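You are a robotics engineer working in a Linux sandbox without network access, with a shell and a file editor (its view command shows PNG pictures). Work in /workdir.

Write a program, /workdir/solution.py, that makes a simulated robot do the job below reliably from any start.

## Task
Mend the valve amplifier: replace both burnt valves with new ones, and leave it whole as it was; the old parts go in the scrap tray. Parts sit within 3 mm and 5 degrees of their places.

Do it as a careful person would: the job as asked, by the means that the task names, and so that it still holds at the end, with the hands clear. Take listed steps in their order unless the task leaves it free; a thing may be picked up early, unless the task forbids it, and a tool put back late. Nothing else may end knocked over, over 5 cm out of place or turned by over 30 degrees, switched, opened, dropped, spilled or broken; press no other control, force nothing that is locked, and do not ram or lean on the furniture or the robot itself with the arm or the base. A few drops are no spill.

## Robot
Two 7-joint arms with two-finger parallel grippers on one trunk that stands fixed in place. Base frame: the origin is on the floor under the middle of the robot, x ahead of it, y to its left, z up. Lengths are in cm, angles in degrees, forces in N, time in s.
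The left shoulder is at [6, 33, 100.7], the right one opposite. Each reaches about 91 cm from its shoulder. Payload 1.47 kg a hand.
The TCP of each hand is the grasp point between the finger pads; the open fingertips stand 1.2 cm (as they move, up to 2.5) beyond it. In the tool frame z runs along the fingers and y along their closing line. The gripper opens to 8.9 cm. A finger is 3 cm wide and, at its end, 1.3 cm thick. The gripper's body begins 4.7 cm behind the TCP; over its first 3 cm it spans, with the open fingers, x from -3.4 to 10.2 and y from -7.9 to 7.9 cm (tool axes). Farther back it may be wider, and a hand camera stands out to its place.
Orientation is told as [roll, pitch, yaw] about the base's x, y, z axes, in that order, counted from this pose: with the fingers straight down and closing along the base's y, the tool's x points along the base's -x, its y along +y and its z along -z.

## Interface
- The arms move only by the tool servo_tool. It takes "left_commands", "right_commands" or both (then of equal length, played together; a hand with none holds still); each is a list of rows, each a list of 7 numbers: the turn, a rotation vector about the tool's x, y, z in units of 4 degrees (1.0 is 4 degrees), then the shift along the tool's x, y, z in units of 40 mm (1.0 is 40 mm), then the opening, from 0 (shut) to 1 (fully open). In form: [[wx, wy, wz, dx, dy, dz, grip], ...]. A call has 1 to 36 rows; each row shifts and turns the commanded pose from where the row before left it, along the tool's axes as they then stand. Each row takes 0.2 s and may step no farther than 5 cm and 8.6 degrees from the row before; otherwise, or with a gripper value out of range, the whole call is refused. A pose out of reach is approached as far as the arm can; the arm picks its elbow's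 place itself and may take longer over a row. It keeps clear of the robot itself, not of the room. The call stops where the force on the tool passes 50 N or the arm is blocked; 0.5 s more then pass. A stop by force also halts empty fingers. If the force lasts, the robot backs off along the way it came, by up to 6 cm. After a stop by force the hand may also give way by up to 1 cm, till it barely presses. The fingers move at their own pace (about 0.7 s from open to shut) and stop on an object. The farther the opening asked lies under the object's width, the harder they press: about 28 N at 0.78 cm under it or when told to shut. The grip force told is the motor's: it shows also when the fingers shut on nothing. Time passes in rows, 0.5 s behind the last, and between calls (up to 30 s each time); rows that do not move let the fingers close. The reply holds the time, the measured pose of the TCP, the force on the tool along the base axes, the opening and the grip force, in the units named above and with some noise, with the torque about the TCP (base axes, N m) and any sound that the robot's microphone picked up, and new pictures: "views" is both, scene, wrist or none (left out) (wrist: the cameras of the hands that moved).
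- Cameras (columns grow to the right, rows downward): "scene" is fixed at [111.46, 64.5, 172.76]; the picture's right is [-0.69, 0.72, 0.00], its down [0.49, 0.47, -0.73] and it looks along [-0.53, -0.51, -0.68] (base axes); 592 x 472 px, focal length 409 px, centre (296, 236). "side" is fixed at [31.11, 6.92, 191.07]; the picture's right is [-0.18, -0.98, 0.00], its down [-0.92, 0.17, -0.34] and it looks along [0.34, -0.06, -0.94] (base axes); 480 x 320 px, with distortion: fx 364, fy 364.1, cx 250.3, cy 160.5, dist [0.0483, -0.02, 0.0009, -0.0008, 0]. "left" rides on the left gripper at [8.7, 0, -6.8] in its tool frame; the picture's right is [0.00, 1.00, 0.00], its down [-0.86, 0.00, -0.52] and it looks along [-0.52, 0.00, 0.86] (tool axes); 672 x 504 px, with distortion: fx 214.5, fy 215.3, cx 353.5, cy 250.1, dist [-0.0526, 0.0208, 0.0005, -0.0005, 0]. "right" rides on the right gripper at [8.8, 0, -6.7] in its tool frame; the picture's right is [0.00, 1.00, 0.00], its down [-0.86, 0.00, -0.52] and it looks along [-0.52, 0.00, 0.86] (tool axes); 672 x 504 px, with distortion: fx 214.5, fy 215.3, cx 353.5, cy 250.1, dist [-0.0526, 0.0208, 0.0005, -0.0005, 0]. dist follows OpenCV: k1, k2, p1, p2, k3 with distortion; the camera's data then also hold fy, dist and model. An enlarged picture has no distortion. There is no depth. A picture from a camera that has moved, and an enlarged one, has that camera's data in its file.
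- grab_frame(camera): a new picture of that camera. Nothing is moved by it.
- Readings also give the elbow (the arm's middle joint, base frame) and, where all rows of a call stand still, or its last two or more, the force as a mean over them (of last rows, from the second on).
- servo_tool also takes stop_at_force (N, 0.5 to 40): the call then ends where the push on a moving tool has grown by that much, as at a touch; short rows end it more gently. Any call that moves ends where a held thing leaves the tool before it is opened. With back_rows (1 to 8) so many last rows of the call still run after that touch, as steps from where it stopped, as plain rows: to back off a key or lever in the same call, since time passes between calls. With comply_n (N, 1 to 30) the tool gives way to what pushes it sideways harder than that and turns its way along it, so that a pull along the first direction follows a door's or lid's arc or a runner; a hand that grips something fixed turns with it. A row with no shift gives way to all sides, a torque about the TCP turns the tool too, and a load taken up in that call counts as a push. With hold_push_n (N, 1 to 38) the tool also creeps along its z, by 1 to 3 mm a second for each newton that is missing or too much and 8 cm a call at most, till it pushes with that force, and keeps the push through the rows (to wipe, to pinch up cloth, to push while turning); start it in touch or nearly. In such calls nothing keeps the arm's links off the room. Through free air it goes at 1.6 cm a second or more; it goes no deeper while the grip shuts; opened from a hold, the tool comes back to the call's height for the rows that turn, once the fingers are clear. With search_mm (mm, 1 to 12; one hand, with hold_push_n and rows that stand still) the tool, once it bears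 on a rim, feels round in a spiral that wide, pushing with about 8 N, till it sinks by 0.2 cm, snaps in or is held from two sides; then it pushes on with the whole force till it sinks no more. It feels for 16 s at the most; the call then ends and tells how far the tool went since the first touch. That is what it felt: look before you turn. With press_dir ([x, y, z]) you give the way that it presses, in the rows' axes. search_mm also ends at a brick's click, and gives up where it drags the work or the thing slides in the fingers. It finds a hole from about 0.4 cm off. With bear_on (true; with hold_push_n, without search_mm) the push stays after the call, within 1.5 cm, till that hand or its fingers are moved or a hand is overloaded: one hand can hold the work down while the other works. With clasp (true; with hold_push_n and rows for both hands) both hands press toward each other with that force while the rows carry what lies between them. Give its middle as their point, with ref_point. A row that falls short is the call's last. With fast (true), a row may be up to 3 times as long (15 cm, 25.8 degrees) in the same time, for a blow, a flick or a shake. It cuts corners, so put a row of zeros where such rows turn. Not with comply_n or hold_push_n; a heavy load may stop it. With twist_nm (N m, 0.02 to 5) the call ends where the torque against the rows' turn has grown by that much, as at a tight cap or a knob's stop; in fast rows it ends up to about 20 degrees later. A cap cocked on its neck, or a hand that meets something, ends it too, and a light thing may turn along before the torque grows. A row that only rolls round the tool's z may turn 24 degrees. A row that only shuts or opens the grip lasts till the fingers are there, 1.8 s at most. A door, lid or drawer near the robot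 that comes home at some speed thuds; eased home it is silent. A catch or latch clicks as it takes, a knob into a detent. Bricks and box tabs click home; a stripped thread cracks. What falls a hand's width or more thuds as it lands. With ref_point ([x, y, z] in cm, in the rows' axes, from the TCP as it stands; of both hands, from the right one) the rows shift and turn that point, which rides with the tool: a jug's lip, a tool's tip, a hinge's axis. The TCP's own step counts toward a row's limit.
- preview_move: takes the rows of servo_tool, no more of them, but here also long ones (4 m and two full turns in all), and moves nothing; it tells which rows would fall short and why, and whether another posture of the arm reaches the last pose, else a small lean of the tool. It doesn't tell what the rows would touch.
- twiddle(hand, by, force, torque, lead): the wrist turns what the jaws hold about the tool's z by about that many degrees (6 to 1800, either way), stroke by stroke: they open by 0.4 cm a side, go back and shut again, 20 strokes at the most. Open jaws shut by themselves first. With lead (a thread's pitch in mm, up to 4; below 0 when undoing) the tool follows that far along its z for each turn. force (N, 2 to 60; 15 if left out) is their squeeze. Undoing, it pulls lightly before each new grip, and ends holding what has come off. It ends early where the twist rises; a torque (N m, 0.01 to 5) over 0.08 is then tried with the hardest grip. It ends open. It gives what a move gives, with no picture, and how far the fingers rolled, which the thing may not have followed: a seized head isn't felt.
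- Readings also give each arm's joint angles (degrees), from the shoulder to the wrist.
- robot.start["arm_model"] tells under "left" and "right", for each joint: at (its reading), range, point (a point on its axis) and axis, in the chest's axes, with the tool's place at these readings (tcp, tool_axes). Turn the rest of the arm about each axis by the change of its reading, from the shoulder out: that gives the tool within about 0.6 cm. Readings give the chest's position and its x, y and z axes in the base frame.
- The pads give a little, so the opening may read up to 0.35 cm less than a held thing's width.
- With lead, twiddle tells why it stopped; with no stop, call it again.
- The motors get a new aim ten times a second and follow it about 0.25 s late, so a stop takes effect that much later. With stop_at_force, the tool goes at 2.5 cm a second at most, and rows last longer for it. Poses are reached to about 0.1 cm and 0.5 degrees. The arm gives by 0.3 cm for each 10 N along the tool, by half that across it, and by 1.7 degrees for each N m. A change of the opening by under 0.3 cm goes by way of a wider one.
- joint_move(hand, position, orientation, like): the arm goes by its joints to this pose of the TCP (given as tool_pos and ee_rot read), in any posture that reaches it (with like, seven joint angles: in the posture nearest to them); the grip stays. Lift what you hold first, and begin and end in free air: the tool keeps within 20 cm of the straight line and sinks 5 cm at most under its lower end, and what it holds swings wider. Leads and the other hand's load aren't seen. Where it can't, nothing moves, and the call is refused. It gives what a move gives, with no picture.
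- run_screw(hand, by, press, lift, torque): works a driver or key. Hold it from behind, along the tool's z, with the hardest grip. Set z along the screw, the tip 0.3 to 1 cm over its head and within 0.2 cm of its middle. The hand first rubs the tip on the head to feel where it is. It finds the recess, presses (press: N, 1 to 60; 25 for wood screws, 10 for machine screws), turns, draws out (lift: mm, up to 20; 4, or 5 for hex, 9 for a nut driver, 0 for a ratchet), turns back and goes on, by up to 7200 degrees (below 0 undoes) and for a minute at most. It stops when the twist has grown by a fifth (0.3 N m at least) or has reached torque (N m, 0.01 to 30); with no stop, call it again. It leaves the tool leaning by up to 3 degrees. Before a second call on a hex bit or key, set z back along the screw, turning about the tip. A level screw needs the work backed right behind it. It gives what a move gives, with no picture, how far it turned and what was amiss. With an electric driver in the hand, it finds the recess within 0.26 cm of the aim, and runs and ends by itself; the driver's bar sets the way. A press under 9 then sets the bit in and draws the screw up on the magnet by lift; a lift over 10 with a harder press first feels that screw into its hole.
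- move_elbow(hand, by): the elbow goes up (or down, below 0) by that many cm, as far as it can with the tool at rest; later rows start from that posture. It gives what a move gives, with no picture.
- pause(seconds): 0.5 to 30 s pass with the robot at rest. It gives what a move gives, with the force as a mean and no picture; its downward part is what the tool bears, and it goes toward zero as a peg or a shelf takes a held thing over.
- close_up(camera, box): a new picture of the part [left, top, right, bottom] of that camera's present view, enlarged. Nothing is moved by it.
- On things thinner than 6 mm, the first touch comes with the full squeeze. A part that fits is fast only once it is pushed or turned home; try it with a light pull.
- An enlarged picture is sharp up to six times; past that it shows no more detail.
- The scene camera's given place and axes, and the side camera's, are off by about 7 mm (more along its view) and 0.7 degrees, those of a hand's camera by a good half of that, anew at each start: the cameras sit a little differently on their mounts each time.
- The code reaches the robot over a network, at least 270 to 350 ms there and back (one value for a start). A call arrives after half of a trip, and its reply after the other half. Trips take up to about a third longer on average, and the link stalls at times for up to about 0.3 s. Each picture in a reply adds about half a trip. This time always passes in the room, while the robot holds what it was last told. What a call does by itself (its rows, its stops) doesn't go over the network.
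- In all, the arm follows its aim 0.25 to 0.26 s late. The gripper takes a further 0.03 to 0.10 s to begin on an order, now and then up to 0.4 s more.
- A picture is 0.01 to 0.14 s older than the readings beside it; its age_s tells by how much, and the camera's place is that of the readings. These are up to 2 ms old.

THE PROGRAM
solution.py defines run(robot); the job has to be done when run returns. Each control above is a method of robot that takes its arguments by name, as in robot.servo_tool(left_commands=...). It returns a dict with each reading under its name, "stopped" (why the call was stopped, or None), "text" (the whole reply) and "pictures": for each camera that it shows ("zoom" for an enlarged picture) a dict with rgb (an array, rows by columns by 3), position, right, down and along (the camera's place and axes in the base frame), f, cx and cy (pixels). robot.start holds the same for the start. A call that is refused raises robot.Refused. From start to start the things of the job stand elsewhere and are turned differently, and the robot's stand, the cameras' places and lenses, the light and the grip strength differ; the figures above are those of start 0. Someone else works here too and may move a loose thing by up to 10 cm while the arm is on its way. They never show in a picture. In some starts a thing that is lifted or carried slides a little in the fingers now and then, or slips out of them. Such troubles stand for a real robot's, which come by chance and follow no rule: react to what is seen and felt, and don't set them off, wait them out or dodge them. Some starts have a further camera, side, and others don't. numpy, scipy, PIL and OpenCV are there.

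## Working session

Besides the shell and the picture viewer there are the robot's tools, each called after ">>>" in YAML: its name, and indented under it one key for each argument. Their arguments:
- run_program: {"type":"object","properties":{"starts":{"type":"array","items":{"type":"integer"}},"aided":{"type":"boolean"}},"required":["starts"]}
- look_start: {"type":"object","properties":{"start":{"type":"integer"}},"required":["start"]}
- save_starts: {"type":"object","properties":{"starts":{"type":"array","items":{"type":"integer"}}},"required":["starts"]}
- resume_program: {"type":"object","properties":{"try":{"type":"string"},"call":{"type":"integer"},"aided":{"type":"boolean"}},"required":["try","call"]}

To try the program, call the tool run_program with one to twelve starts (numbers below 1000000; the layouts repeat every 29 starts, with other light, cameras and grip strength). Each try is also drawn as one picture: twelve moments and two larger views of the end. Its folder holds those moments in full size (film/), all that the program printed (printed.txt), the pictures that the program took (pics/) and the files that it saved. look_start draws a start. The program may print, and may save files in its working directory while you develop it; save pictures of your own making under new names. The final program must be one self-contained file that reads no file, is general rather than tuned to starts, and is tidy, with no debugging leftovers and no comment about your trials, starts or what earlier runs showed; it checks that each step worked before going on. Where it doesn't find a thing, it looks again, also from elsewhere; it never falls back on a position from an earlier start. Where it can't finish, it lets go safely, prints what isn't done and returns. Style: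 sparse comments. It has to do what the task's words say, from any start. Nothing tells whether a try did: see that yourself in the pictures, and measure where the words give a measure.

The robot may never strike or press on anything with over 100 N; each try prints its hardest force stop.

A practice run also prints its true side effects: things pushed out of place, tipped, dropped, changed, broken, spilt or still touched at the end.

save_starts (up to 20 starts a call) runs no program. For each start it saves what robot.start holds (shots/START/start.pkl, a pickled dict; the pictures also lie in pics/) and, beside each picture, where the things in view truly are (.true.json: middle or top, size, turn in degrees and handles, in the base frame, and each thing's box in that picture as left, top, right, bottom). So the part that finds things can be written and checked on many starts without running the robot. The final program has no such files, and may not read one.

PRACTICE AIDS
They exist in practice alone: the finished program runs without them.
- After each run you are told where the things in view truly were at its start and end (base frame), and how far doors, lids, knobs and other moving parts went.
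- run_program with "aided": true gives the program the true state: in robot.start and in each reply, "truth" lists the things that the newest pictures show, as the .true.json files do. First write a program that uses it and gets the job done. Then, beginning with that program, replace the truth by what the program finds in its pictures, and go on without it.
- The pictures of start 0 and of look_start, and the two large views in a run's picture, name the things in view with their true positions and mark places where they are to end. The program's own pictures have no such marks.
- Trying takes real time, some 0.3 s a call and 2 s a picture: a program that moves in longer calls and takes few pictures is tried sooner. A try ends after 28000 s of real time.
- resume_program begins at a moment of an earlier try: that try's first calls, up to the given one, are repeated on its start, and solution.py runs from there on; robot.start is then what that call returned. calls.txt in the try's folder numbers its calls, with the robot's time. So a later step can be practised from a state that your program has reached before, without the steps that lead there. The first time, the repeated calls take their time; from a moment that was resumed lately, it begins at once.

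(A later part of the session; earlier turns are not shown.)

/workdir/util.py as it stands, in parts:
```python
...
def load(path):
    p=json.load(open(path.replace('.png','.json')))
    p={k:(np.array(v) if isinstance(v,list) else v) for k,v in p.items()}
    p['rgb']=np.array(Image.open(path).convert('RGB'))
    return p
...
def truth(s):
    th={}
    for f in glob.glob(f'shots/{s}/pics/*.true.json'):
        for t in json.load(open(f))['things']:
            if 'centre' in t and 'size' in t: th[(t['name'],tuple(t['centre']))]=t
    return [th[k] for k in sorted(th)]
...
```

```bash
cd /workdir; cat > src/a_geom.py <<'E'
"""Replace the two burnt power valves of the amplifier. Lengths in cm, angles in degrees."""
import itertools

import cv2
import numpy as np
from scipy import ndimage
from scipy.optimize import least_squares
from scipy.spatial.transform import Rotation

UP = np.array([0.0, 0.0, 1.0])
FINGERS_DOWN = np.diag([-1.0, 1.0, -1.0])
FULL_OPENING = 8.9


class Trouble(Exception):
    """A step did not work."""


# ---------------------------------------------------------------- geometry

def vec(*xs):
    return np.array(xs, float)


def norm(v):
    return float(np.linalg.norm(v))


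def unit(v):
    return np.asarray(v, float) / np.linalg.norm(v, axis=-1, keepdims=True)


def spin(rotvec):
    """Rotation matrix of a rotation vector in radians."""
    return cv2.Rodrigues(np.asarray(rotvec, float))[0]


def turn_of(R):
    return Rotation.from_matrix(R).as_rotvec()


def yaw_matrix(deg):
    return spin(UP * np.radians(deg))


def heading(deg):
    return vec(np.cos(np.radians(deg)), np.sin(np.radians(deg)), 0)


def azimuth(v):
    return float(np.degrees(np.arctan2(v[1], v[0])))


def angle(a, b):
    return float(np.degrees(np.arccos(np.clip(unit(a) @ unit(b), -1, 1))))


def wrap(deg):
    return (deg + 180) % 360 - 180


def leaning(az, lean):
    """Tool axes with the camera toward azimuth az and the fingers leaning that way."""
    s, c = np.sin(np.radians(lean)), np.cos(np.radians(lean))
    x, z = c * heading(az) + s * UP, s * heading(az) - c * UP
    return np.column_stack([x, np.cross(z, x), z])


class Pose:
    def __init__(self, p, R=None):
        self.p = np.array(p, float)
        self.R = np.eye(3) if R is None else np.array(R, float)

    def __call__(self, pts):
        return np.asarray(pts, float) @ self.R.T + self.p

    def __mul__(self, other):
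        return Pose(self(other.p), self.R @ other.R)

    def inv(self):
        return Pose(-self.R.T @ self.p, self.R.T)

    def moved(self, d):
        return Pose(self.p + d, self.R)

    def raised(self, dz):
        return self.moved(dz * UP)

    def at_height(self, z):
        return self.raised(z - self.p[2])

    def toward(self, other, t):
        return Pose(self.p + t * (other.p - self.p), self.R @ spin(t * turn_of(self.R.T @ other.R)))

    @property
    def yaw(self):
        return azimuth(self.R[:, 0])

    @property
    def axis(self):
        return self.R[:, 2]

    @property
    def tilt(self):
        return angle(self.axis, UP)


def box_corners(lo, hi):
    return np.array(list(itertools.product(*zip(lo, hi))), float)


def box_skin(lo, hi, step):
    axes = [np.linspace(a, b, int(np.ceil((b - a) / step)) + 1) for a, b in zip(lo, hi)]
    pts = np.stack(np.meshgrid(*axes), -1).reshape(-1, 3)
    return pts[(np.isclose(pts, lo) | np.isclose(pts, hi)).any(1)]


class Box:
    def __init__(self, pose, lo, hi):
        self.pose, self.lo, self.hi = pose, vec(*lo), vec(*hi)

    def distance(self, pts):
        q = np.abs((pts - self.pose.p) @ self.pose.R - (self.lo + self.hi) / 2) - (self.hi - self.lo) / 2
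        return np.linalg.norm(np.maximum(q, 0), axis=-1) + np.minimum(q.max(-1), 0)

    def corners(self):
        return self.pose(box_corners(self.lo, self.hi))


class Rod(Box):
    """A cylinder about the z axis of a pose."""

    def __init__(self, pose, radius, z0, z1):
        super().__init__(pose, (-radius, -radius, z0), (radius, radius, z1))

    def distance(self, pts):
        d = (pts - self.pose.p) @ self.pose.R
        q = np.stack([np.hypot(d[..., 0], d[..., 1]) - self.hi[0],
                      np.maximum(self.lo[2] - d[..., 2], d[..., 2] - self.hi[2])], -1)
        return np.linalg.norm(np.maximum(q, 0), axis=-1) + np.minimum(q.max(-1), 0)

    def corners(self):
        rim = [self.hi[0] * heading(a) for a in range(0, 360, 30)]
        return self.pose([r + z * UP for r in rim for z in (self.lo[2], self.hi[2])])


def finger_reach(opening):
    """How far the fingertips stand beyond the TCP."""
    return float(np.interp(opening, [0, 1.4, 3, 5, 7, FULL_OPENING], [2.4, 2.45, 2.4, 2.25, 1.85, 1.2]))


def finger_boxes(opening):
    w, tip = opening / 2, finger_reach(opening)
    one = [((-1.5, w, tip - 4.2), (1.5, w + 0.9, tip)),
           ((-1.5, w + 0.3, tip - 4.6), (1.5, w + 1.4, tip - 1.6)),
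           ((-1.7, w + 0.3, tip - 6.2), (1.7, w + 2.4, tip - 3.7)),
           ((-1.9, w + 0.6, -8.5), (1.9, max(w + 3.4, 5.6), tip - 5.6))]
    return one + [((lo[0], -hi[1], lo[2]), (hi[0], -lo[1], hi[2])) for lo, hi in one]


PALM = ((-3.6, -5.2, -16), (3.6, 5.2, -4.7))
HAND_BOXES = [PALM, ((6.6, -1.9, -11), (10.6, 1.9, -4.7)), ((3.6, -1, -15), (8, 1, -9)),
              ((-8, -2.5, -16), (-3.6, 2.5, -8.5))]
E
cat > src/b_arm.py <<'E'


# ---------------------------------------------------------------- arms

class Arm:
    """One arm: its readings, its kinematics and its basic motions."""

    def __init__(self, robot, side, readings):
        self.robot, self.side, self.readings = robot, side, readings
        model = robot.start["arm_model"][side]
        self.rest = np.array(model["at"], float)
        self.limits = np.array(model["range"], float)
        self.pivots = np.array(model["point"], float)
        self.axes = unit(np.array(model["axis"], float))
        self.flange = Pose(model["tcp"], Rotation.from_matrix(np.array(model["tool_axes"]).T).as_matrix())
        self.chest = np.array(robot.start["chest position"], float)
        self.shoulder = self.chest + self.pivots[0]
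        self.aim = self.pose
        self.opening = min(self.width, FULL_OPENING)
        self.mount = Pose([0, 0, 0])
        pic = robot.start["pictures"][side]
        self.camera = self.pose.inv() * View(pic).pose
        self.text = ""

    def reading(self, name):
        return np.array(self.readings[f"{self.side}_{name}"], float)

    @property
    def pose(self):
        turn = Rotation.from_euler("xyz", self.reading("ee_rot"), degrees=True)
        return Pose(self.reading("tool_pos"), turn.as_matrix() @ FINGERS_DOWN)

    @property
    def width(self):
        return float(self.reading("grip_width"))

    @property
    def joints(self):
        return self.reading("joint angles")

    def bearing(self, point):
        return azimuth(point - self.shoulder)

    def forward(self, q):
        """Tool pose, joint points and joint axes at joint angles q."""
        R, t, points, axes = np.eye(3), self.chest, [], []
        for pivot, axis, change in zip(self.pivots, self.axes, np.radians(q - self.rest)):
            points.append(R @ pivot + t)
            axes.append(R @ axis)
            R = R @ spin(axis * change)
            t = points[-1] - R @ pivot
        return Pose(t, R) * self.flange, np.array(points), np.array(axes)

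    def solve(self, pose, seed):
        """Joint angles for a pose with the third joint kept as in seed; None if out of comfortable reach."""
        q, free = np.array(seed, float), [0, 1, 3, 4, 5, 6]
        for _ in range(40):
            tool, points, axes = self.forward(q)
            error = np.r_[pose.p - tool.p, 20 * turn_of(pose.R @ tool.R.T)]
            if norm(error) < 0.02:
                q[[0, 4, 6]] = wrap(q[[0, 4, 6]])
                inside = np.all(q > self.limits[:, 0] + 14) and np.all(q < self.limits[:, 1] - 14)
                return q if inside and q[3] > 43 else None
            J = np.vstack([np.cross(axes, tool.p - points).T, 20 * axes.T])[:, free]
            step = np.linalg.solve(J.T @ J + np.eye(6), J.T @ error)
            q[free] += np.degrees(step * min(1, 0.5 / np.abs(step).max()))
        return None

    def posture(self, pose):
        """Joint angles for a pose with the elbow straight up, or None."""
        mirror = np.sign(self.axes[0, 2])
        wrist = pose.p - 24.7 * pose.axis
        if norm(wrist - self.shoulder) > 72:
            return None
        bearing = self.bearing(wrist)
        roll = wrap(-mirror * (azimuth(pose.R[:, 1]) + 90 - bearing))
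        return self.solve(pose, [mirror * bearing, 10, 0, 95, 0, 75, roll])

    def links(self, q):
        """Centres and radii of balls that cover the links."""
        tool, points, axes = self.forward(q)
        chain = [points[1], points[2], points[3], points[4], points[6]]
        balls = [a + t * (b - a) for a, b in zip(chain, chain[1:]) for t in (0.25, 0.5, 0.75, 1)]
        balls += [points[3] - 6.5 * axes[3], points[6] - 8 * tool.axis]
        return np.array(balls), 5.0

    def call(self, name, **arguments):
        reply = getattr(self.robot, name)(**arguments)
        self.readings.update({k: v for k, v in reply.items() if k.startswith(("left_", "right_"))})
        self.text = reply["text"]
        return reply

    def servo(self, rows, **options):
        return self.call("servo_tool", **{self.side + "_commands": rows}, **options)["stopped"]

    def row(self, turn=(0, 0, 0), shift=(0, 0, 0)):
        return [*(float(a) / 4 for a in np.degrees(turn)), *(float(d) / 4 for d in shift), self.opening / FULL_OPENING]

    def line(self, *goals, step=3.0, swing=6.0, **options):
        """Go along straight lines through the goals; gives the reason of a stop, or None."""
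        path = [self.aim]
        for goal in goals:
            last = path[-1]
            n = max(1, norm(goal.p - last.p) / step, np.degrees(norm(turn_of(last.R.T @ goal.R))) / swing)
            path += [last.toward(goal, t) for t in np.linspace(0, 1, int(np.ceil(n)) + 1)[1:]]
        for first in range(0, len(path) - 1, 36):
            part = path[first:first + 37]
            steps = [a.inv() * b for a, b in zip(part, part[1:])]
            stopped = self.servo([self.row(turn_of(s.R), s.p) for s in steps], **options)
            self.aim = part[-1]
            if stopped:
                self.aim = self.pose
                if "on the row's line" in stopped:
                    way = part[-1].p - part[0].p
                    self.aim = part[0].toward(part[-1], (self.aim.p - part[0].p) @ way / max(way @ way, 1e-6))
                return stopped
        return None

    def jump(self, pose, q):
        """Go to a pose by the joints."""
        angles = Rotation.from_matrix(pose.R @ FINGERS_DOWN).as_euler("xyz", degrees=True)
        stopped = self.call("joint_move", hand=self.side, position=pose.p.tolist(), orientation=angles.tolist(),
                            like=np.asarray(q).tolist())["stopped"]
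        self.aim = self.pose if stopped else pose
        return stopped

    def grip(self, opening):
        self.opening = opening
        self.servo([self.row()])

    def look(self):
        return View(self.call("grab_frame", camera=self.side)["pictures"][self.side], self)

    def zoom(self, points, margin=1.15):
        """An enlarged picture that shows the points."""
        wide = View(self.robot.start["pictures"][self.side])
        wide.pose = self.pose * self.camera * self.mount
        uv, size = wide.project(points), vec(*wide.size)
        scale = np.clip((np.ptp(uv, axis=0) * margin / size).max(), 1 / 6, 1)
        half = size * scale / 2
        centre = np.clip((uv.min(0) + uv.max(0)) / 2, half, size - half)
        box = np.round(np.r_[centre - half, centre + half]).astype(int).tolist()
        return View(self.call("close_up", camera=self.side, box=box)["pictures"]["zoom"], self)

    def eye_pose(self, target, distance, az, lean):
        """The tool pose from which the camera sees the target in its middle."""
        R = leaning(az, lean)
        return Pose(target - R @ (self.camera.p + distance * self.camera.axis), R)
E
cat > src/c_view.py <<'E'


# ---------------------------------------------------------------- pictures

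class View:
    """A picture with its camera; for a hand's camera also the hand as it stood."""

    def __init__(self, pic, arm=None):
        self.rgb = np.asarray(pic["rgb"])[..., :3]
        self.size = self.rgb.shape[1::-1]
        self.focal = vec(pic["f"], pic.get("fy", pic["f"]))
        self.centre = vec(pic["cx"], pic["cy"]) - 0.5
        self.dist = np.array(pic.get("dist", np.zeros(5)), float)
        axes = np.column_stack([pic["right"], pic["down"], pic["along"]])
        self.told = self.pose = Pose(pic["position"], Rotation.from_matrix(axes).as_matrix())
        self.free = np.ones(self.rgb.shape[:2], np.uint8)
        self.tool = None
        if arm:
            self.tool, self.pose = arm.pose, self.told * arm.mount
            self.free = 1 - self.cover([Box(self.tool, *b) for b in finger_boxes(arm.width) + [PALM]])

    def project(self, pts):
        c = (np.asarray(pts, float) - self.pose.p) @ self.pose.R
        depth = np.maximum(c[..., 2], 0.3)
        x, y = c[..., 0] / depth, c[..., 1] / depth
        if self.dist.any():
            k1, k2, p1, p2, k3 = self.dist
            r2 = np.minimum(x * x + y * y, 5)
            g = 1 + r2 * (k1 + r2 * (k2 + r2 * k3))
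            x, y = x * g + 2 * p1 * x * y + p2 * (r2 + 2 * x * x), y * g + 2 * p2 * x * y + p1 * (r2 + 2 * y * y)
        return np.stack([x, y], -1) * self.focal + self.centre

    def cover(self, solids):
        """Mask of the pixels that the solids cover."""
        mask = np.zeros(self.rgb.shape[:2], np.uint8)
        for solid in solids:
            corners = solid.corners()
            pts = np.concatenate([corners + t * (c - corners) for c in corners for t in (0.2, 0.5)] + [corners])
            pts = pts[(pts - self.pose.p) @ self.pose.axis > 0.5]
            if len(pts) > 2:
                hull = cv2.convexHull(np.clip(self.project(pts), -2e4, 2e4).round().astype(np.int32))
                cv2.fillConvexPoly(mask, hull, 1)
        return mask

    def sample(self, image, pts):
        return pick(image, self.project(pts))


def pick(image, uv):
    """Values of an image at pixel positions of any shape; zero outside."""
    flat = np.asarray(uv, np.float32).reshape(-1, 2)
    padded = np.pad(flat, ((0, -len(flat) % 1024), (0, 0))).reshape(-1, 1024, 2)
    values = cv2.remap(image, padded, None, cv2.INTER_LINEAR).reshape(-1, *image.shape[2:])
    return values[:len(flat)].reshape(*np.shape(uv)[:-1], *image.shape[2:])


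def grid(xs, ys, z):
    return np.stack(np.broadcast_arrays(xs[:, None], ys[None, :], float(z)), -1)
E
cat > src/dev.py <<'E'


import pickle as _pk
np.set_printoptions(precision=2, suppress=True, linewidth=170)
def things(r, name): return [t for t in r.get('truth', []) if t['name'] == name and 'centre' in t]
E
cat > src/e1.py <<'E'
def run(robot):
    rd=dict(robot.start); L,R=Arm(robot,'left',rd),Arm(robot,'right',rd)
    c=things(robot.start,'valve cage')[0]['centre']; A=vec(c[0]+3.2,c[1],75)
    out={'A':A,'views':[],'truth':[],'start':robot.start}
    def survey(arm,off,d,prefs,tag):
        T=A+vec(*off,0); b=arm.bearing(T)
        for daz,lean in prefs:
            P=arm.eye_pose(T,d,b+daz,lean); q=arm.posture(P)
            if q is None or norm((P.p-24.7*P.axis-arm.shoulder)[:2])<24: continue
            try: s=arm.jump(P,q)
            except robot.Refused as e: print(tag,'refused',str(e)[:100]); continue
            if s or 'leant' in arm.text: print(tag,s,arm.text[-200:])
            r=arm.call('grab_frame',camera=arm.side)
            out['views'].append((tag,arm.side,r['pictures'][arm.side],dict(rd))); out['truth']+=r['truth']; return
        print(tag,'none')
    survey(R,(-2,-14),32,[(0,25),(0,10),(40,10)],'R1')
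    survey(R,(-2,-14),34,[(75,0),(60,0)],'R2')
    survey(R,(-2,-10),34,[(-90,5),(-70,10)],'R3')
    P=Pose([36,-30,112],leaning(90,0)); R.jump(P,R.posture(P))
    survey(L,(-9,0),34,[(0,25),(0,10)],'L1')
    survey(L,(-4,24),35,[(-100,0),(-80,0),(-120,0)],'L2')
    survey(L,(-8,26),32,[(0,25),(0,10),(0,0)],'L3')
    survey(L,(-4,30),35,[(100,0),(80,0),(120,0)],'L4')
    survey(L,(-6,56),32,[(0,25),(0,10),(0,0)],'L5')
    _pk.dump(out,open('data.pkl','wb'))
E
cat src/a_geom.py src/b_arm.py src/c_view.py src/dev.py src/e1.py > solution.py
cat src/a_geom.py src/b_arm.py src/c_view.py src/dev.py > lib.py
python3 - <<'E'
from lib import *
import time
class Rb: pass
for s in [0,1,7,22,23,28,13]:
    rb=Rb(); rb.start=_pk.load(open(f'shots/{s}/start.pkl','rb')); rd=dict(rb.start)
    import util
    c=[t for t in util.truth(s) if t['name']=='valve cage'][0]['centre']; A=vec(c[0]+3.2,c[1],75)
    L,R=Arm(rb,'left',rd),Arm(rb,'right',rd)
    o=f'{s} '; prev=R.joints
    for arm,off,d,prefs,tag in [(R,(-2,-14),32,[(0,25),(0,10),(40,10)],'R1'),(R,(-2,-14),34,[(75,0),(60,0)],'R2'),(R,(-2,-10),34,[(-90,5),(-70,10)],'R3'),(L,(-9,0),34,[(0,25),(0,10)],'L1'),(L,(-4,24),35,[(-100,0),(-80,0),(-120,0)],'L2'),(L,(-8,26),32,[(0,25),(0,10),(0,0)],'L3'),(L,(-4,30),35,[(100,0),(80,0),(120,0)],'L4'),(L,(-6,56),32,[(0,25),(0,10),(0,0)],'L5')]:
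        T=A+vec(*off,0); b=arm.bearing(T)
        for daz,lean in prefs:
            P=arm.eye_pose(T,d,b+daz,lean); q=arm.posture(P)
            if q is None or norm((P.p-24.7*P.axis-arm.shoulder)[:2])<24: continue
            o+=f' {tag}({daz},{lean})'
            if arm is R:
                m=[arm.links(prev+t*(q-prev))[0][:,1].min()-5-(A[1]-46.5) for t in np.linspace(0,1,11)]; prev=q
                o+=f'[w{m[0]:.1f} {min(m):.1f} {m[-1]:.1f} y{P.p[1]-A[1]:.0f}]'
            break
        else: o+=f' {tag}NONE'
    print(o)
E
```

```text
Traceback (most recent call last):
  File "<stdin>", line 5, in <module>
NameError: name '_pk' is not defined
```

```bash
cd /workdir && ls && ls src runs && cat src/a_geom.py
```

```text
kin.py
lib.py
mont.py
pics
runs
shots
solution.py
src
start0
summ.py
summ.txt
util.py
v
runs:
003_start0
004_start0
005_start0
006_start0
007_start0
008_start0
009_start0
010_start17
010_start3
010_start6
010_start7

src:
a_geom.py
b_arm.py
c_view.py
dev.py
e1.py
x0.py
x1.py
"""Replace the two burnt power valves of the amplifier. Lengths in cm, angles in degrees."""
import itertools

import cv2
import numpy as np
from scipy import ndimage
from scipy.optimize import least_squares
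from scipy.spatial.transform import Rotation

UP = np.array([0.0, 0.0, 1.0])
FINGERS_DOWN = np.diag([-1.0, 1.0, -1.0])
FULL_OPENING = 8.9


class Trouble(Exception):
    """A step did not work."""


# ---------------------------------------------------------------- geometry

def vec(*xs):
    return np.array(xs, float)


def norm(v):
    return float(np.linalg.norm(v))


def unit(v):
    return np.asarray(v, float) / np.linalg.norm(v, axis=-1, keepdims=True)


def spin(rotvec):
    """Rotation matrix of a rotation vector in radians."""
    return cv2.Rodrigues(np.asarray(rotvec, float))[0]


def turn_of(R):
    return Rotation.from_matrix(R).as_rotvec()


def yaw_matrix(deg):
    return spin(UP * np.radians(deg))


def heading(deg):
    return vec(np.cos(np.radians(deg)), np.sin(np.radians(deg)), 0)


def azimuth(v):
    return float(np.degrees(np.arctan2(v[1], v[0])))


def angle(a, b):
    return float(np.degrees(np.arccos(np.clip(unit(a) @ unit(b), -1, 1))))


def wrap(deg):
    return (deg + 180) % 360 - 180


def leaning(az, lean):
    """Tool axes with the camera toward azimuth az and the fingers leaning that way."""
    s, c = np.sin(np.radians(lean)), np.cos(np.radians(lean))
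    x, z = c * heading(az) + s * UP, s * heading(az) - c * UP
    return np.column_stack([x, np.cross(z, x), z])


class Pose:
    def __init__(self, p, R=None):
        self.p = np.array(p, float)
        self.R = np.eye(3) if R is None else np.array(R, float)

    def __call__(self, pts):
        return np.asarray(pts, float) @ self.R.T + self.p

    def __mul__(self, other):
        return Pose(self(other.p), self.R @ other.R)

    def inv(self):
        return Pose(-self.R.T @ self.p, self.R.T)

    def moved(self, d):
        return Pose(self.p + d, self.R)

    def raised(self, dz):
        return self.moved(dz * UP)

    def at_height(self, z):
        return self.raised(z - self.p[2])

    def toward(self, other, t):
        return Pose(self.p + t * (other.p - self.p), self.R @ spin(t * turn_of(self.R.T @ other.R)))

    @property
    def yaw(self):
        return azimuth(self.R[:, 0])

    @property
    def axis(self):
        return self.R[:, 2]

    @property
    def tilt(self):
        return angle(self.axis, UP)


def box_corners(lo, hi):
    return np.array(list(itertools.product(*zip(lo, hi))), float)


def box_skin(lo, hi, step):
    axes = [np.linspace(a, b, int(np.ceil((b - a) / step)) + 1) for a, b in zip(lo, hi)]
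    pts = np.stack(np.meshgrid(*axes), -1).reshape(-1, 3)
    return pts[(np.isclose(pts, lo) | np.isclose(pts, hi)).any(1)]


class Box:
    def __init__(self, pose, lo, hi):
        self.pose, self.lo, self.hi = pose, vec(*lo), vec(*hi)

    def distance(self, pts):
        q = np.abs((pts - self.pose.p) @ self.pose.R - (self.lo + self.hi) / 2) - (self.hi - self.lo) / 2
        return np.linalg.norm(np.maximum(q, 0), axis=-1) + np.minimum(q.max(-1), 0)

    def corners(self):
        return self.pose(box_corners(self.lo, self.hi))


class Rod(Box):
    """A cylinder about the z axis of a pose."""

    def __init__(self, pose, radius, z0, z1):
        super().__init__(pose, (-radius, -radius, z0), (radius, radius, z1))

    def distance(self, pts):
        d = (pts - self.pose.p) @ self.pose.R
        q = np.stack([np.hypot(d[..., 0], d[..., 1]) - self.hi[0],
                      np.maximum(self.lo[2] - d[..., 2], d[..., 2] - self.hi[2])], -1)
        return np.linalg.norm(np.maximum(q, 0), axis=-1) + np.minimum(q.max(-1), 0)

    def corners(self):
        rim = [self.hi[0] * heading(a) for a in range(0, 360, 30)]
        return self.pose([r + z * UP for r in rim for z in (self.lo[2], self.hi[2])])


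def finger_reach(opening):
    """How far the fingertips stand beyond the TCP."""
    return float(np.interp(opening, [0, 1.4, 3, 5, 7, FULL_OPENING], [2.4, 2.45, 2.4, 2.25, 1.85, 1.2]))


def finger_boxes(opening):
    w, tip = opening / 2, finger_reach(opening)
    one = [((-1.5, w, tip - 4.2), (1.5, w + 0.9, tip)),
           ((-1.5, w + 0.3, tip - 4.6), (1.5, w + 1.4, tip - 1.6)),
           ((-1.7, w + 0.3, tip - 6.2), (1.7, w + 2.4, tip - 3.7)),
           ((-1.9, w + 0.6, -8.5), (1.9, max(w + 3.4, 5.6), tip - 5.6))]
    return one + [((lo[0], -hi[1], lo[2]), (hi[0], -lo[1], hi[2])) for lo, hi in one]


PALM = ((-3.6, -5.2, -16), (3.6, 5.2, -4.7))
HAND_BOXES = [PALM, ((6.6, -1.9, -11), (10.6, 1.9, -4.7)), ((3.6, -1, -15), (8, 1, -9)),
              ((-8, -2.5, -16), (-3.6, 2.5, -8.5))]
```

```bash
cd /workdir && cat src/b_arm.py src/c_view.py src/dev.py src/e1.py; cat util.py mont.py
```

```text
# ---------------------------------------------------------------- arms

class Arm:
    """One arm: its readings, its kinematics and its basic motions."""

    def __init__(self, robot, side, readings):
        self.robot, self.side, self.readings = robot, side, readings
        model = robot.start["arm_model"][side]
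        self.rest = np.array(model["at"], float)
        self.limits = np.array(model["range"], float)
        self.pivots = np.array(model["point"], float)
        self.axes = unit(np.array(model["axis"], float))
        self.flange = Pose(model["tcp"], Rotation.from_matrix(np.array(model["tool_axes"]).T).as_matrix())
        self.chest = np.array(robot.start["chest position"], float)
        self.shoulder = self.chest + self.pivots[0]
        self.aim = self.pose
        self.opening = min(self.width, FULL_OPENING)
        self.mount = Pose([0, 0, 0])
        pic = robot.start["pictures"][side]
        self.camera = self.pose.inv() * View(pic).pose
        self.text = ""

    def reading(self, name):
        return np.array(self.readings[f"{self.side}_{name}"], float)

    @property
    def pose(self):
        turn = Rotation.from_euler("xyz", self.reading("ee_rot"), degrees=True)
        return Pose(self.reading("tool_pos"), turn.as_matrix() @ FINGERS_DOWN)

    @property
    def width(self):
        return float(self.reading("grip_width"))

    @property
    def joints(self):
        return self.reading("joint angles")

    def bearing(self, point):
        return azimuth(point - self.shoulder)

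    def forward(self, q):
        """Tool pose, joint points and joint axes at joint angles q."""
        R, t, points, axes = np.eye(3), self.chest, [], []
        for pivot, axis, change in zip(self.pivots, self.axes, np.radians(q - self.rest)):
            points.append(R @ pivot + t)
            axes.append(R @ axis)
            R = R @ spin(axis * change)
            t = points[-1] - R @ pivot
        return Pose(t, R) * self.flange, np.array(points), np.array(axes)

    def solve(self, pose, seed):
        """Joint angles for a pose with the third joint kept as in seed; None if out of comfortable reach."""
        q, free = np.array(seed, float), [0, 1, 3, 4, 5, 6]
        for _ in range(40):
            tool, points, axes = self.forward(q)
            error = np.r_[pose.p - tool.p, 20 * turn_of(pose.R @ tool.R.T)]
            if norm(error) < 0.02:
                q[[0, 4, 6]] = wrap(q[[0, 4, 6]])
                inside = np.all(q > self.limits[:, 0] + 14) and np.all(q < self.limits[:, 1] - 14)
                return q if inside and q[3] > 43 else None
            J = np.vstack([np.cross(axes, tool.p - points).T, 20 * axes.T])[:, free]
            step = np.linalg.solve(J.T @ J + np.eye(6), J.T @ error)
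            q[free] += np.degrees(step * min(1, 0.5 / np.abs(step).max()))
        return None

    def posture(self, pose):
        """Joint angles for a pose with the elbow straight up, or None."""
        mirror = np.sign(self.axes[0, 2])
        wrist = pose.p - 24.7 * pose.axis
        if norm(wrist - self.shoulder) > 72:
            return None
        bearing = self.bearing(wrist)
        roll = wrap(-mirror * (azimuth(pose.R[:, 1]) + 90 - bearing))
        return self.solve(pose, [mirror * bearing, 10, 0, 95, 0, 75, roll])

    def links(self, q):
        """Centres and radii of balls that cover the links."""
        tool, points, axes = self.forward(q)
        chain = [points[1], points[2], points[3], points[4], points[6]]
        balls = [a + t * (b - a) for a, b in zip(chain, chain[1:]) for t in (0.25, 0.5, 0.75, 1)]
        balls += [points[3] - 6.5 * axes[3], points[6] - 8 * tool.axis]
        return np.array(balls), 5.0

    def call(self, name, **arguments):
        reply = getattr(self.robot, name)(**arguments)
        self.readings.update({k: v for k, v in reply.items() if k.startswith(("left_", "right_"))})
        self.text = reply["text"]
        return reply

    def servo(self, rows, **options):
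        return self.call("servo_tool", **{self.side + "_commands": rows}, **options)["stopped"]

    def row(self, turn=(0, 0, 0), shift=(0, 0, 0)):
        return [*(float(a) / 4 for a in np.degrees(turn)), *(float(d) / 4 for d in shift), self.opening / FULL_OPENING]

    def line(self, *goals, step=3.0, swing=6.0, **options):
        """Go along straight lines through the goals; gives the reason of a stop, or None."""
        path = [self.aim]
        for goal in goals:
            last = path[-1]
            n = max(1, norm(goal.p - last.p) / step, np.degrees(norm(turn_of(last.R.T @ goal.R))) / swing)
            path += [last.toward(goal, t) for t in np.linspace(0, 1, int(np.ceil(n)) + 1)[1:]]
        for first in range(0, len(path) - 1, 36):
            part = path[first:first + 37]
            steps = [a.inv() * b for a, b in zip(part, part[1:])]
            stopped = self.servo([self.row(turn_of(s.R), s.p) for s in steps], **options)
            self.aim = part[-1]
            if stopped:
                self.aim = self.pose
                if "on the row's line" in stopped:
                    way = part[-1].p - part[0].p
                    self.aim = part[0].toward(part[-1], (self.aim.p - part[0].p) @ way / max(way @ way, 1e-6))
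                return stopped
        return None

    def jump(self, pose, q):
        """Go to a pose by the joints."""
        angles = Rotation.from_matrix(pose.R @ FINGERS_DOWN).as_euler("xyz", degrees=True)
        stopped = self.call("joint_move", hand=self.side, position=pose.p.tolist(), orientation=angles.tolist(),
                            like=np.asarray(q).tolist())["stopped"]
        self.aim = self.pose if stopped else pose
        return stopped

    def grip(self, opening):
        self.opening = opening
        self.servo([self.row()])

    def look(self):
        return View(self.call("grab_frame", camera=self.side)["pictures"][self.side], self)

    def zoom(self, points, margin=1.15):
        """An enlarged picture that shows the points."""
        wide = View(self.robot.start["pictures"][self.side])
        wide.pose = self.pose * self.camera * self.mount
        uv, size = wide.project(points), vec(*wide.size)
        scale = np.clip((np.ptp(uv, axis=0) * margin / size).max(), 1 / 6, 1)
        half = size * scale / 2
        centre = np.clip((uv.min(0) + uv.max(0)) / 2, half, size - half)
        box = np.round(np.r_[centre - half, centre + half]).astype(int).tolist()
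        return View(self.call("close_up", camera=self.side, box=box)["pictures"]["zoom"], self)

    def eye_pose(self, target, distance, az, lean):
        """The tool pose from which the camera sees the target in its middle."""
        R = leaning(az, lean)
        return Pose(target - R @ (self.camera.p + distance * self.camera.axis), R)


# ---------------------------------------------------------------- pictures

class View:
    """A picture with its camera; for a hand's camera also the hand as it stood."""

    def __init__(self, pic, arm=None):
        self.rgb = np.asarray(pic["rgb"])[..., :3]
        self.size = self.rgb.shape[1::-1]
        self.focal = vec(pic["f"], pic.get("fy", pic["f"]))
        self.centre = vec(pic["cx"], pic["cy"]) - 0.5
        self.dist = np.array(pic.get("dist", np.zeros(5)), float)
        axes = np.column_stack([pic["right"], pic["down"], pic["along"]])
        self.told = self.pose = Pose(pic["position"], Rotation.from_matrix(axes).as_matrix())
        self.free = np.ones(self.rgb.shape[:2], np.uint8)
        self.tool = None
        if arm:
            self.tool, self.pose = arm.pose, self.told * arm.mount
            self.free = 1 - self.cover([Box(self.tool, *b) for b in finger_boxes(arm.width) + [PALM]])

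    def project(self, pts):
        c = (np.asarray(pts, float) - self.pose.p) @ self.pose.R
        depth = np.maximum(c[..., 2], 0.3)
        x, y = c[..., 0] / depth, c[..., 1] / depth
        if self.dist.any():
            k1, k2, p1, p2, k3 = self.dist
            r2 = np.minimum(x * x + y * y, 5)
            g = 1 + r2 * (k1 + r2 * (k2 + r2 * k3))
            x, y = x * g + 2 * p1 * x * y + p2 * (r2 + 2 * x * x), y * g + 2 * p2 * x * y + p1 * (r2 + 2 * y * y)
        return np.stack([x, y], -1) * self.focal + self.centre

    def cover(self, solids):
        """Mask of the pixels that the solids cover."""
        mask = np.zeros(self.rgb.shape[:2], np.uint8)
        for solid in solids:
            corners = solid.corners()
            pts = np.concatenate([corners + t * (c - corners) for c in corners for t in (0.2, 0.5)] + [corners])
            pts = pts[(pts - self.pose.p) @ self.pose.axis > 0.5]
            if len(pts) > 2:
                hull = cv2.convexHull(np.clip(self.project(pts), -2e4, 2e4).round().astype(np.int32))
                cv2.fillConvexPoly(mask, hull, 1)
        return mask

    def sample(self, image, pts):
        return pick(image, self.project(pts))


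def pick(image, uv):
    """Values of an image at pixel positions of any shape; zero outside."""
    flat = np.asarray(uv, np.float32).reshape(-1, 2)
    padded = np.pad(flat, ((0, -len(flat) % 1024), (0, 0))).reshape(-1, 1024, 2)
    values = cv2.remap(image, padded, None, cv2.INTER_LINEAR).reshape(-1, *image.shape[2:])
    return values[:len(flat)].reshape(*np.shape(uv)[:-1], *image.shape[2:])


def grid(xs, ys, z):
    return np.stack(np.broadcast_arrays(xs[:, None], ys[None, :], float(z)), -1)


import pickle as _pk
np.set_printoptions(precision=2, suppress=True, linewidth=170)
def things(r, name): return [t for t in r.get('truth', []) if t['name'] == name and 'centre' in t]
def run(robot):
    rd=dict(robot.start); L,R=Arm(robot,'left',rd),Arm(robot,'right',rd)
    c=things(robot.start,'valve cage')[0]['centre']; A=vec(c[0]+3.2,c[1],75)
    out={'A':A,'views':[],'truth':[],'start':robot.start}
    def survey(arm,off,d,prefs,tag):
        T=A+vec(*off,0); b=arm.bearing(T)
        for daz,lean in prefs:
            P=arm.eye_pose(T,d,b+daz,lean); q=arm.posture(P)
            if q is None or norm((P.p-24.7*P.axis-arm.shoulder)[:2])<24: continue
            try: s=arm.jump(P,q)
            except robot.Refused as e: print(tag,'refused',str(e)[:100]); continue
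            if s or 'leant' in arm.text: print(tag,s,arm.text[-200:])
            r=arm.call('grab_frame',camera=arm.side)
            out['views'].append((tag,arm.side,r['pictures'][arm.side],dict(rd))); out['truth']+=r['truth']; return
        print(tag,'none')
    survey(R,(-2,-14),32,[(0,25),(0,10),(40,10)],'R1')
    survey(R,(-2,-14),34,[(75,0),(60,0)],'R2')
    survey(R,(-2,-10),34,[(-90,5),(-70,10)],'R3')
    P=Pose([36,-30,112],leaning(90,0)); R.jump(P,R.posture(P))
    survey(L,(-9,0),34,[(0,25),(0,10)],'L1')
    survey(L,(-4,24),35,[(-100,0),(-80,0),(-120,0)],'L2')
    survey(L,(-8,26),32,[(0,25),(0,10),(0,0)],'L3')
    survey(L,(-4,30),35,[(100,0),(80,0),(120,0)],'L4')
    survey(L,(-6,56),32,[(0,25),(0,10),(0,0)],'L5')
    _pk.dump(out,open('data.pkl','wb'))
import numpy as np, cv2, json, pickle, glob
from PIL import Image
def load(path):
    p=json.load(open(path.replace('.png','.json')))
    p={k:(np.array(v) if isinstance(v,list) else v) for k,v in p.items()}
    p['rgb']=np.array(Image.open(path).convert('RGB'))
    return p
def proj(p,X):
    X=np.asarray(X,float)-p['position']
    z=X@np.asarray(p['along']); x=X@np.asarray(p['right'])/z; y=X@np.asarray(p['down'])/z
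    if 'dist' in p:
        k1,k2,p1,p2,k3=p['dist']; r2=x*x+y*y; g=1+k1*r2+k2*r2*r2+k3*r2**3
        x,y=x*g+2*p1*x*y+p2*(r2+2*x*x), y*g+p1*(r2+2*y*y)+2*p2*x*y
    return np.stack([p['cx']+p['f']*x,p['cy']+p.get('fy',p['f'])*y],-1)
def ortho(p,x0,x1,y0,y1,z,s):
    xs=np.arange(x1,x0,-1/s); ys=np.arange(y1,y0,-1/s)
    X,Y=np.meshgrid(xs,ys,indexing='ij')
    uv=proj(p,np.stack([X,Y,np.full_like(X,z)],-1)).astype(np.float32)
    return cv2.remap(p['rgb'],uv[...,0],uv[...,1],cv2.INTER_CUBIC)
def tile(ims,cols,out):
    w=max(i.shape[1] for i in ims);h=max(i.shape[0] for i in ims)
    rows=(len(ims)+cols-1)//cols
    M=np.zeros((h*rows,w*cols,3),np.uint8)
    for k,i in enumerate(ims):
        if i.ndim==2: i=np.dstack([i]*3)
        M[(k//cols)*h:(k//cols)*h+i.shape[0],(k%cols)*w:(k%cols)*w+i.shape[1]]=i
    Image.fromarray(M).save(out)
def truth(s):
    th={}
    for f in glob.glob(f'shots/{s}/pics/*.true.json'):
        for t in json.load(open(f))['things']:
            if 'centre' in t and 'size' in t: th[(t['name'],tuple(t['centre']))]=t
    return [th[k] for k in sorted(th)]
from scipy.spatial.transform import Rotation as Rot
R0=np.diag([-1.,1,-1])
def rot(e): return Rot.from_euler('xyz',e,degrees=True).as_matrix()@R0
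np.set_printoptions(precision=2,suppress=True,linewidth=160)
def ray(p,uv):
    uv=np.asarray(uv,float); sh=uv.shape[:-1]
    K=np.array([[p['f'],0,p['cx']],[0,p.get('fy',p['f']),p['cy']],[0,0,1.]])
    n=cv2.undistortPoints(uv.reshape(-1,1,2),K,np.array(p.get('dist',[0,0,0,0,0]),float)).reshape(-1,2)
    d=n[:,:1]*p['right']+n[:,1:]*p['down']+p['along']
    return d.reshape(*sh,3)
def onz(p,uv,z):
    d=ray(p,uv); return p['position']+d*((z-p['position'][2])/d[...,2:])
import sys
from PIL import Image
def mont(files,out,cols,scale=1.0):
    ims=[Image.open(f).convert('RGB') for f in files]
    ims=[i.resize((int(i.width*scale),int(i.height*scale)),Image.LANCZOS) for i in ims]
    w=max(i.width for i in ims);h=max(i.height for i in ims)
    rows=(len(ims)+cols-1)//cols
    M=Image.new('RGB',(w*cols,h*rows))
    for k,i in enumerate(ims): M.paste(i,((k%cols)*w,(k//cols)*h))
    M.save(out)
if __name__=='__main__':
    mont(sys.argv[4:],sys.argv[1],int(sys.argv[2]),float(sys.argv[3]))
```

```bash
cd /workdir && cat kin.py | head -60; head -c 3500 summ.txt; ls runs/007_start0 runs/007_start0/pics | head -60
```

```text
from util import *
def fk(m,q,chest=np.array([0,0,100.7])):
    R=np.eye(3); t=np.zeros(3); pts=[];axs=[]
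    for i in range(7):
        a=np.array(m['axis'][i]); a/=np.linalg.norm(a); c=np.array(m['point'][i])
        pts.append(R@c+t+chest); axs.append(R@a)
        Q=Rot.from_rotvec(a*np.radians(q[i]-m['at'][i])).as_matrix()
        t=R@(c-Q@c)+t; R=R@Q
    return R@np.array(m['tcp'])+t+chest, R@np.array(m['tool_axes']).T, np.array(pts), np.array(axs)
--- 0 ['scene', 'right', 'left', 'side'] [34.68, 60.93, 108.16] [36.36, -14.47, 112.7] [0.0, -0.01, 100.7]
    burnt valve [56.6, -9.5, 83.9] [3.2, 3.2, 9.0] -90.0 0
    burnt valve [56.6, -4.0, 83.9] [3.2, 3.2, 9.0] -90.0 0
    power valve [62.2, 29.2, 79.5] [3.2, 3.2, 9.0] 70.0 0
    power valve [65.0, 18.0, 76.6] [3.2, 3.2, 9.0] 95.0 92
    scrap tray [58.0, -26.5, 76.5] [13.5, 15.0, 3.0] -90.0 0
    small valve [56.6, 1.4, 83.0] [2.1, 2.0, 5.7] -90.0 0
    small valve [56.6, 6.1, 83.0] [2.1, 2.0, 5.7] -90.0 0
    valve amplifier [59.8, -2.0, 80.8] [27.0, 15.0, 11.7] -90.0 0
    valve cage [56.6, -2.0, 86.2] [26.4, 6.8, 11.5] -90.0 0
--- 1 ['scene', 'right', 'left', 'side'] [38.66, 6.27, 113.55] [39.8, -23.63, 106.45] [-0.0, -0.02, 100.71]
    burnt valve [56.6, -19.5, 83.9] [3.2, 3.2, 9.0] -90.0 0
    burnt valve [56.6, -14.0, 83.9] [3.2, 3.2, 9.0] -90.0 0
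    power valve [47.1, 15.3, 79.5] [3.2, 3.2, 9.0] -102.0 0
    power valve [60.2, 11.0, 79.5] [3.2, 3.2, 9.0] 161.0 0
    scrap tray [58.0, -36.5, 76.5] [13.5, 15.0, 3.0] -90.0 0
    small valve [56.6, -8.6, 83.0] [2.1, 2.0, 5.7] -90.0 0
    small valve [56.6, -3.9, 83.0] [2.1, 2.0, 5.7] -90.0 0
    valve amplifier [59.8, -12.0, 80.8] [27.0, 15.0, 11.7] -90.0 0
    valve cage [56.6, -12.0, 86.2] [26.4, 6.8, 11.5] -90.0 0
    valve holder [54.0, 13.0, 76.3] [13.0, 6.0, 2.6] -90.0 0
--- 2 ['scene', 'right', 'left', 'side'] [41.69, 20.09, 106.93] [41.63, -20.19, 106.44] [0.01, -0.0, 100.7]
    burnt valve [56.6, -14.5, 83.9] [3.2, 3.2, 9.0] -90.0 0
    burnt valve [56.6, -9.0, 83.9] [3.2, 3.2, 9.0] -90.0 0
    power valve [53.6, 29.9, 79.5] [3.2, 3.2, 9.0] -26.0 0
    power valve [59.6, 25.1, 79.5] [3.2, 3.2, 9.0] -66.0 0
    scrap tray [58.0, -31.5, 76.5] [13.5, 15.0, 3.0] -90.0 0
    small valve [56.6, -3.6, 83.0] [2.1, 2.0, 5.7] -90.0 0
    small valve [56.6, 1.1, 83.0] [2.1, 2.0, 5.7] -90.0 0
    valve amplifier [59.8, -7.0, 80.8] [27.0, 15.0, 11.7] -90.0 0
    valve cage [56.6, -7.0, 86.2] [26.4, 6.8, 11.5] -90.0 0
    valve holder [54.0, 18.0, 76.3] [13.0, 6.0, 2.6] -90.0 0
--- 3 ['scene', 'right', 'left', 'side'] [43.99, 14.42, 104.77] [41.71, -20.0, 107.34] [-0.02, -0.02, 100.68]
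    burnt valve [41.6, -14.5, 83.9] [3.2, 3.2, 9.0] -90.0 0
    burnt valve [41.6, -9.0, 83.9] [3.2, 3.2, 9.0] -90.0 0
    power valve [44.8, 25.9, 79.5] [3.2, 3.2, 9.0] 161.0 0
    power valve [48.0, 15.7, 79.5] [3.2, 3.2, 9.0] 28.0 0
    scrap tray [43.0, -31.5, 76.5] [13.5, 15.0, 3.0] -90.0 0
    small valve [41.6, -3.6, 83.0] [2.1, 2.0, 5.7] -90.0 0
    small valve [41.6, 1.1, 83.0] [2.1, 2.0, 5.7] -90.0 0
    straight instrument plug [59.0, 23.3, 75.6] [1.3, 1.3, 7.4] 0.0 90
    valve amplifier [44.8, -7.0, 80.8] [27.0, 15.0, 11.7] -90.0 0
    valve cage [41.6, -7.0, 86.2] [26.4, 6.8, 11.5] -90.0 0
    valve holder [39.0, 18.0, 76.3] [13.0, 6.0, 2.6] -90.0 0
--- 4 ['scene', 'right', 'left', 'side'] [42.83, 17.52, 105.13] [41.2, -21.15, 106.41] [0.01, 0.0, 100.7]
    burnt valve [56.6, -9.5, 83.9] [3.2, 3.2, 9.0] -90.0 0
    burnt valve [56.6, -4.0, 83.9] [3.2, 3.2, 9.0] -90.0 0
    power valve [47.0, 2.8, 79.5] [3.2, 3.2, 9.0] -26.0 0
    power valve [66.2, 30.1, 79.5] [3.2, 3.2, 9.0] -147.0 0
    scrap tray [58.0, -26.5, 76.5] [13.5, 15.0, 3.0] -90.0 0
    small valve [56.6, 1.4, 83.0] [2.1, 2.0, 5.7] -90.0 0
    small valve [56.6, 6.1, 83.0] [2.1, 2.0, 5.7] -90.0 0
    straight instrument plug [74.0, 28.3, 75.6] [1.3, 1.3, 7.4] 0.0 90
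    valve amplifier [59.8, -2.0, 80.8] [27.0, 15.0, 11.7] runs/007_start0:
calls.txt
film
film.png
pics
printed.txt
solution.py

runs/007_start0/pics:
050_right.json
050_right.png
058_right.json
058_right.png
072_right.json
072_right.png
073_zoom.json
073_zoom.png
095_left.json
095_left.png
096_zoom.json
096_zoom.png
099_left.json
099_left.png
100_zoom.json
100_zoom.png
103_left.json
103_left.png
104_zoom.json
104_zoom.png
107_left.json
107_left.png
108_zoom.json
108_zoom.png
109_zoom.json
109_zoom.png
113_left.json
113_left.png
135_left.json
135_left.png
136_zoom.json
136_zoom.png
```

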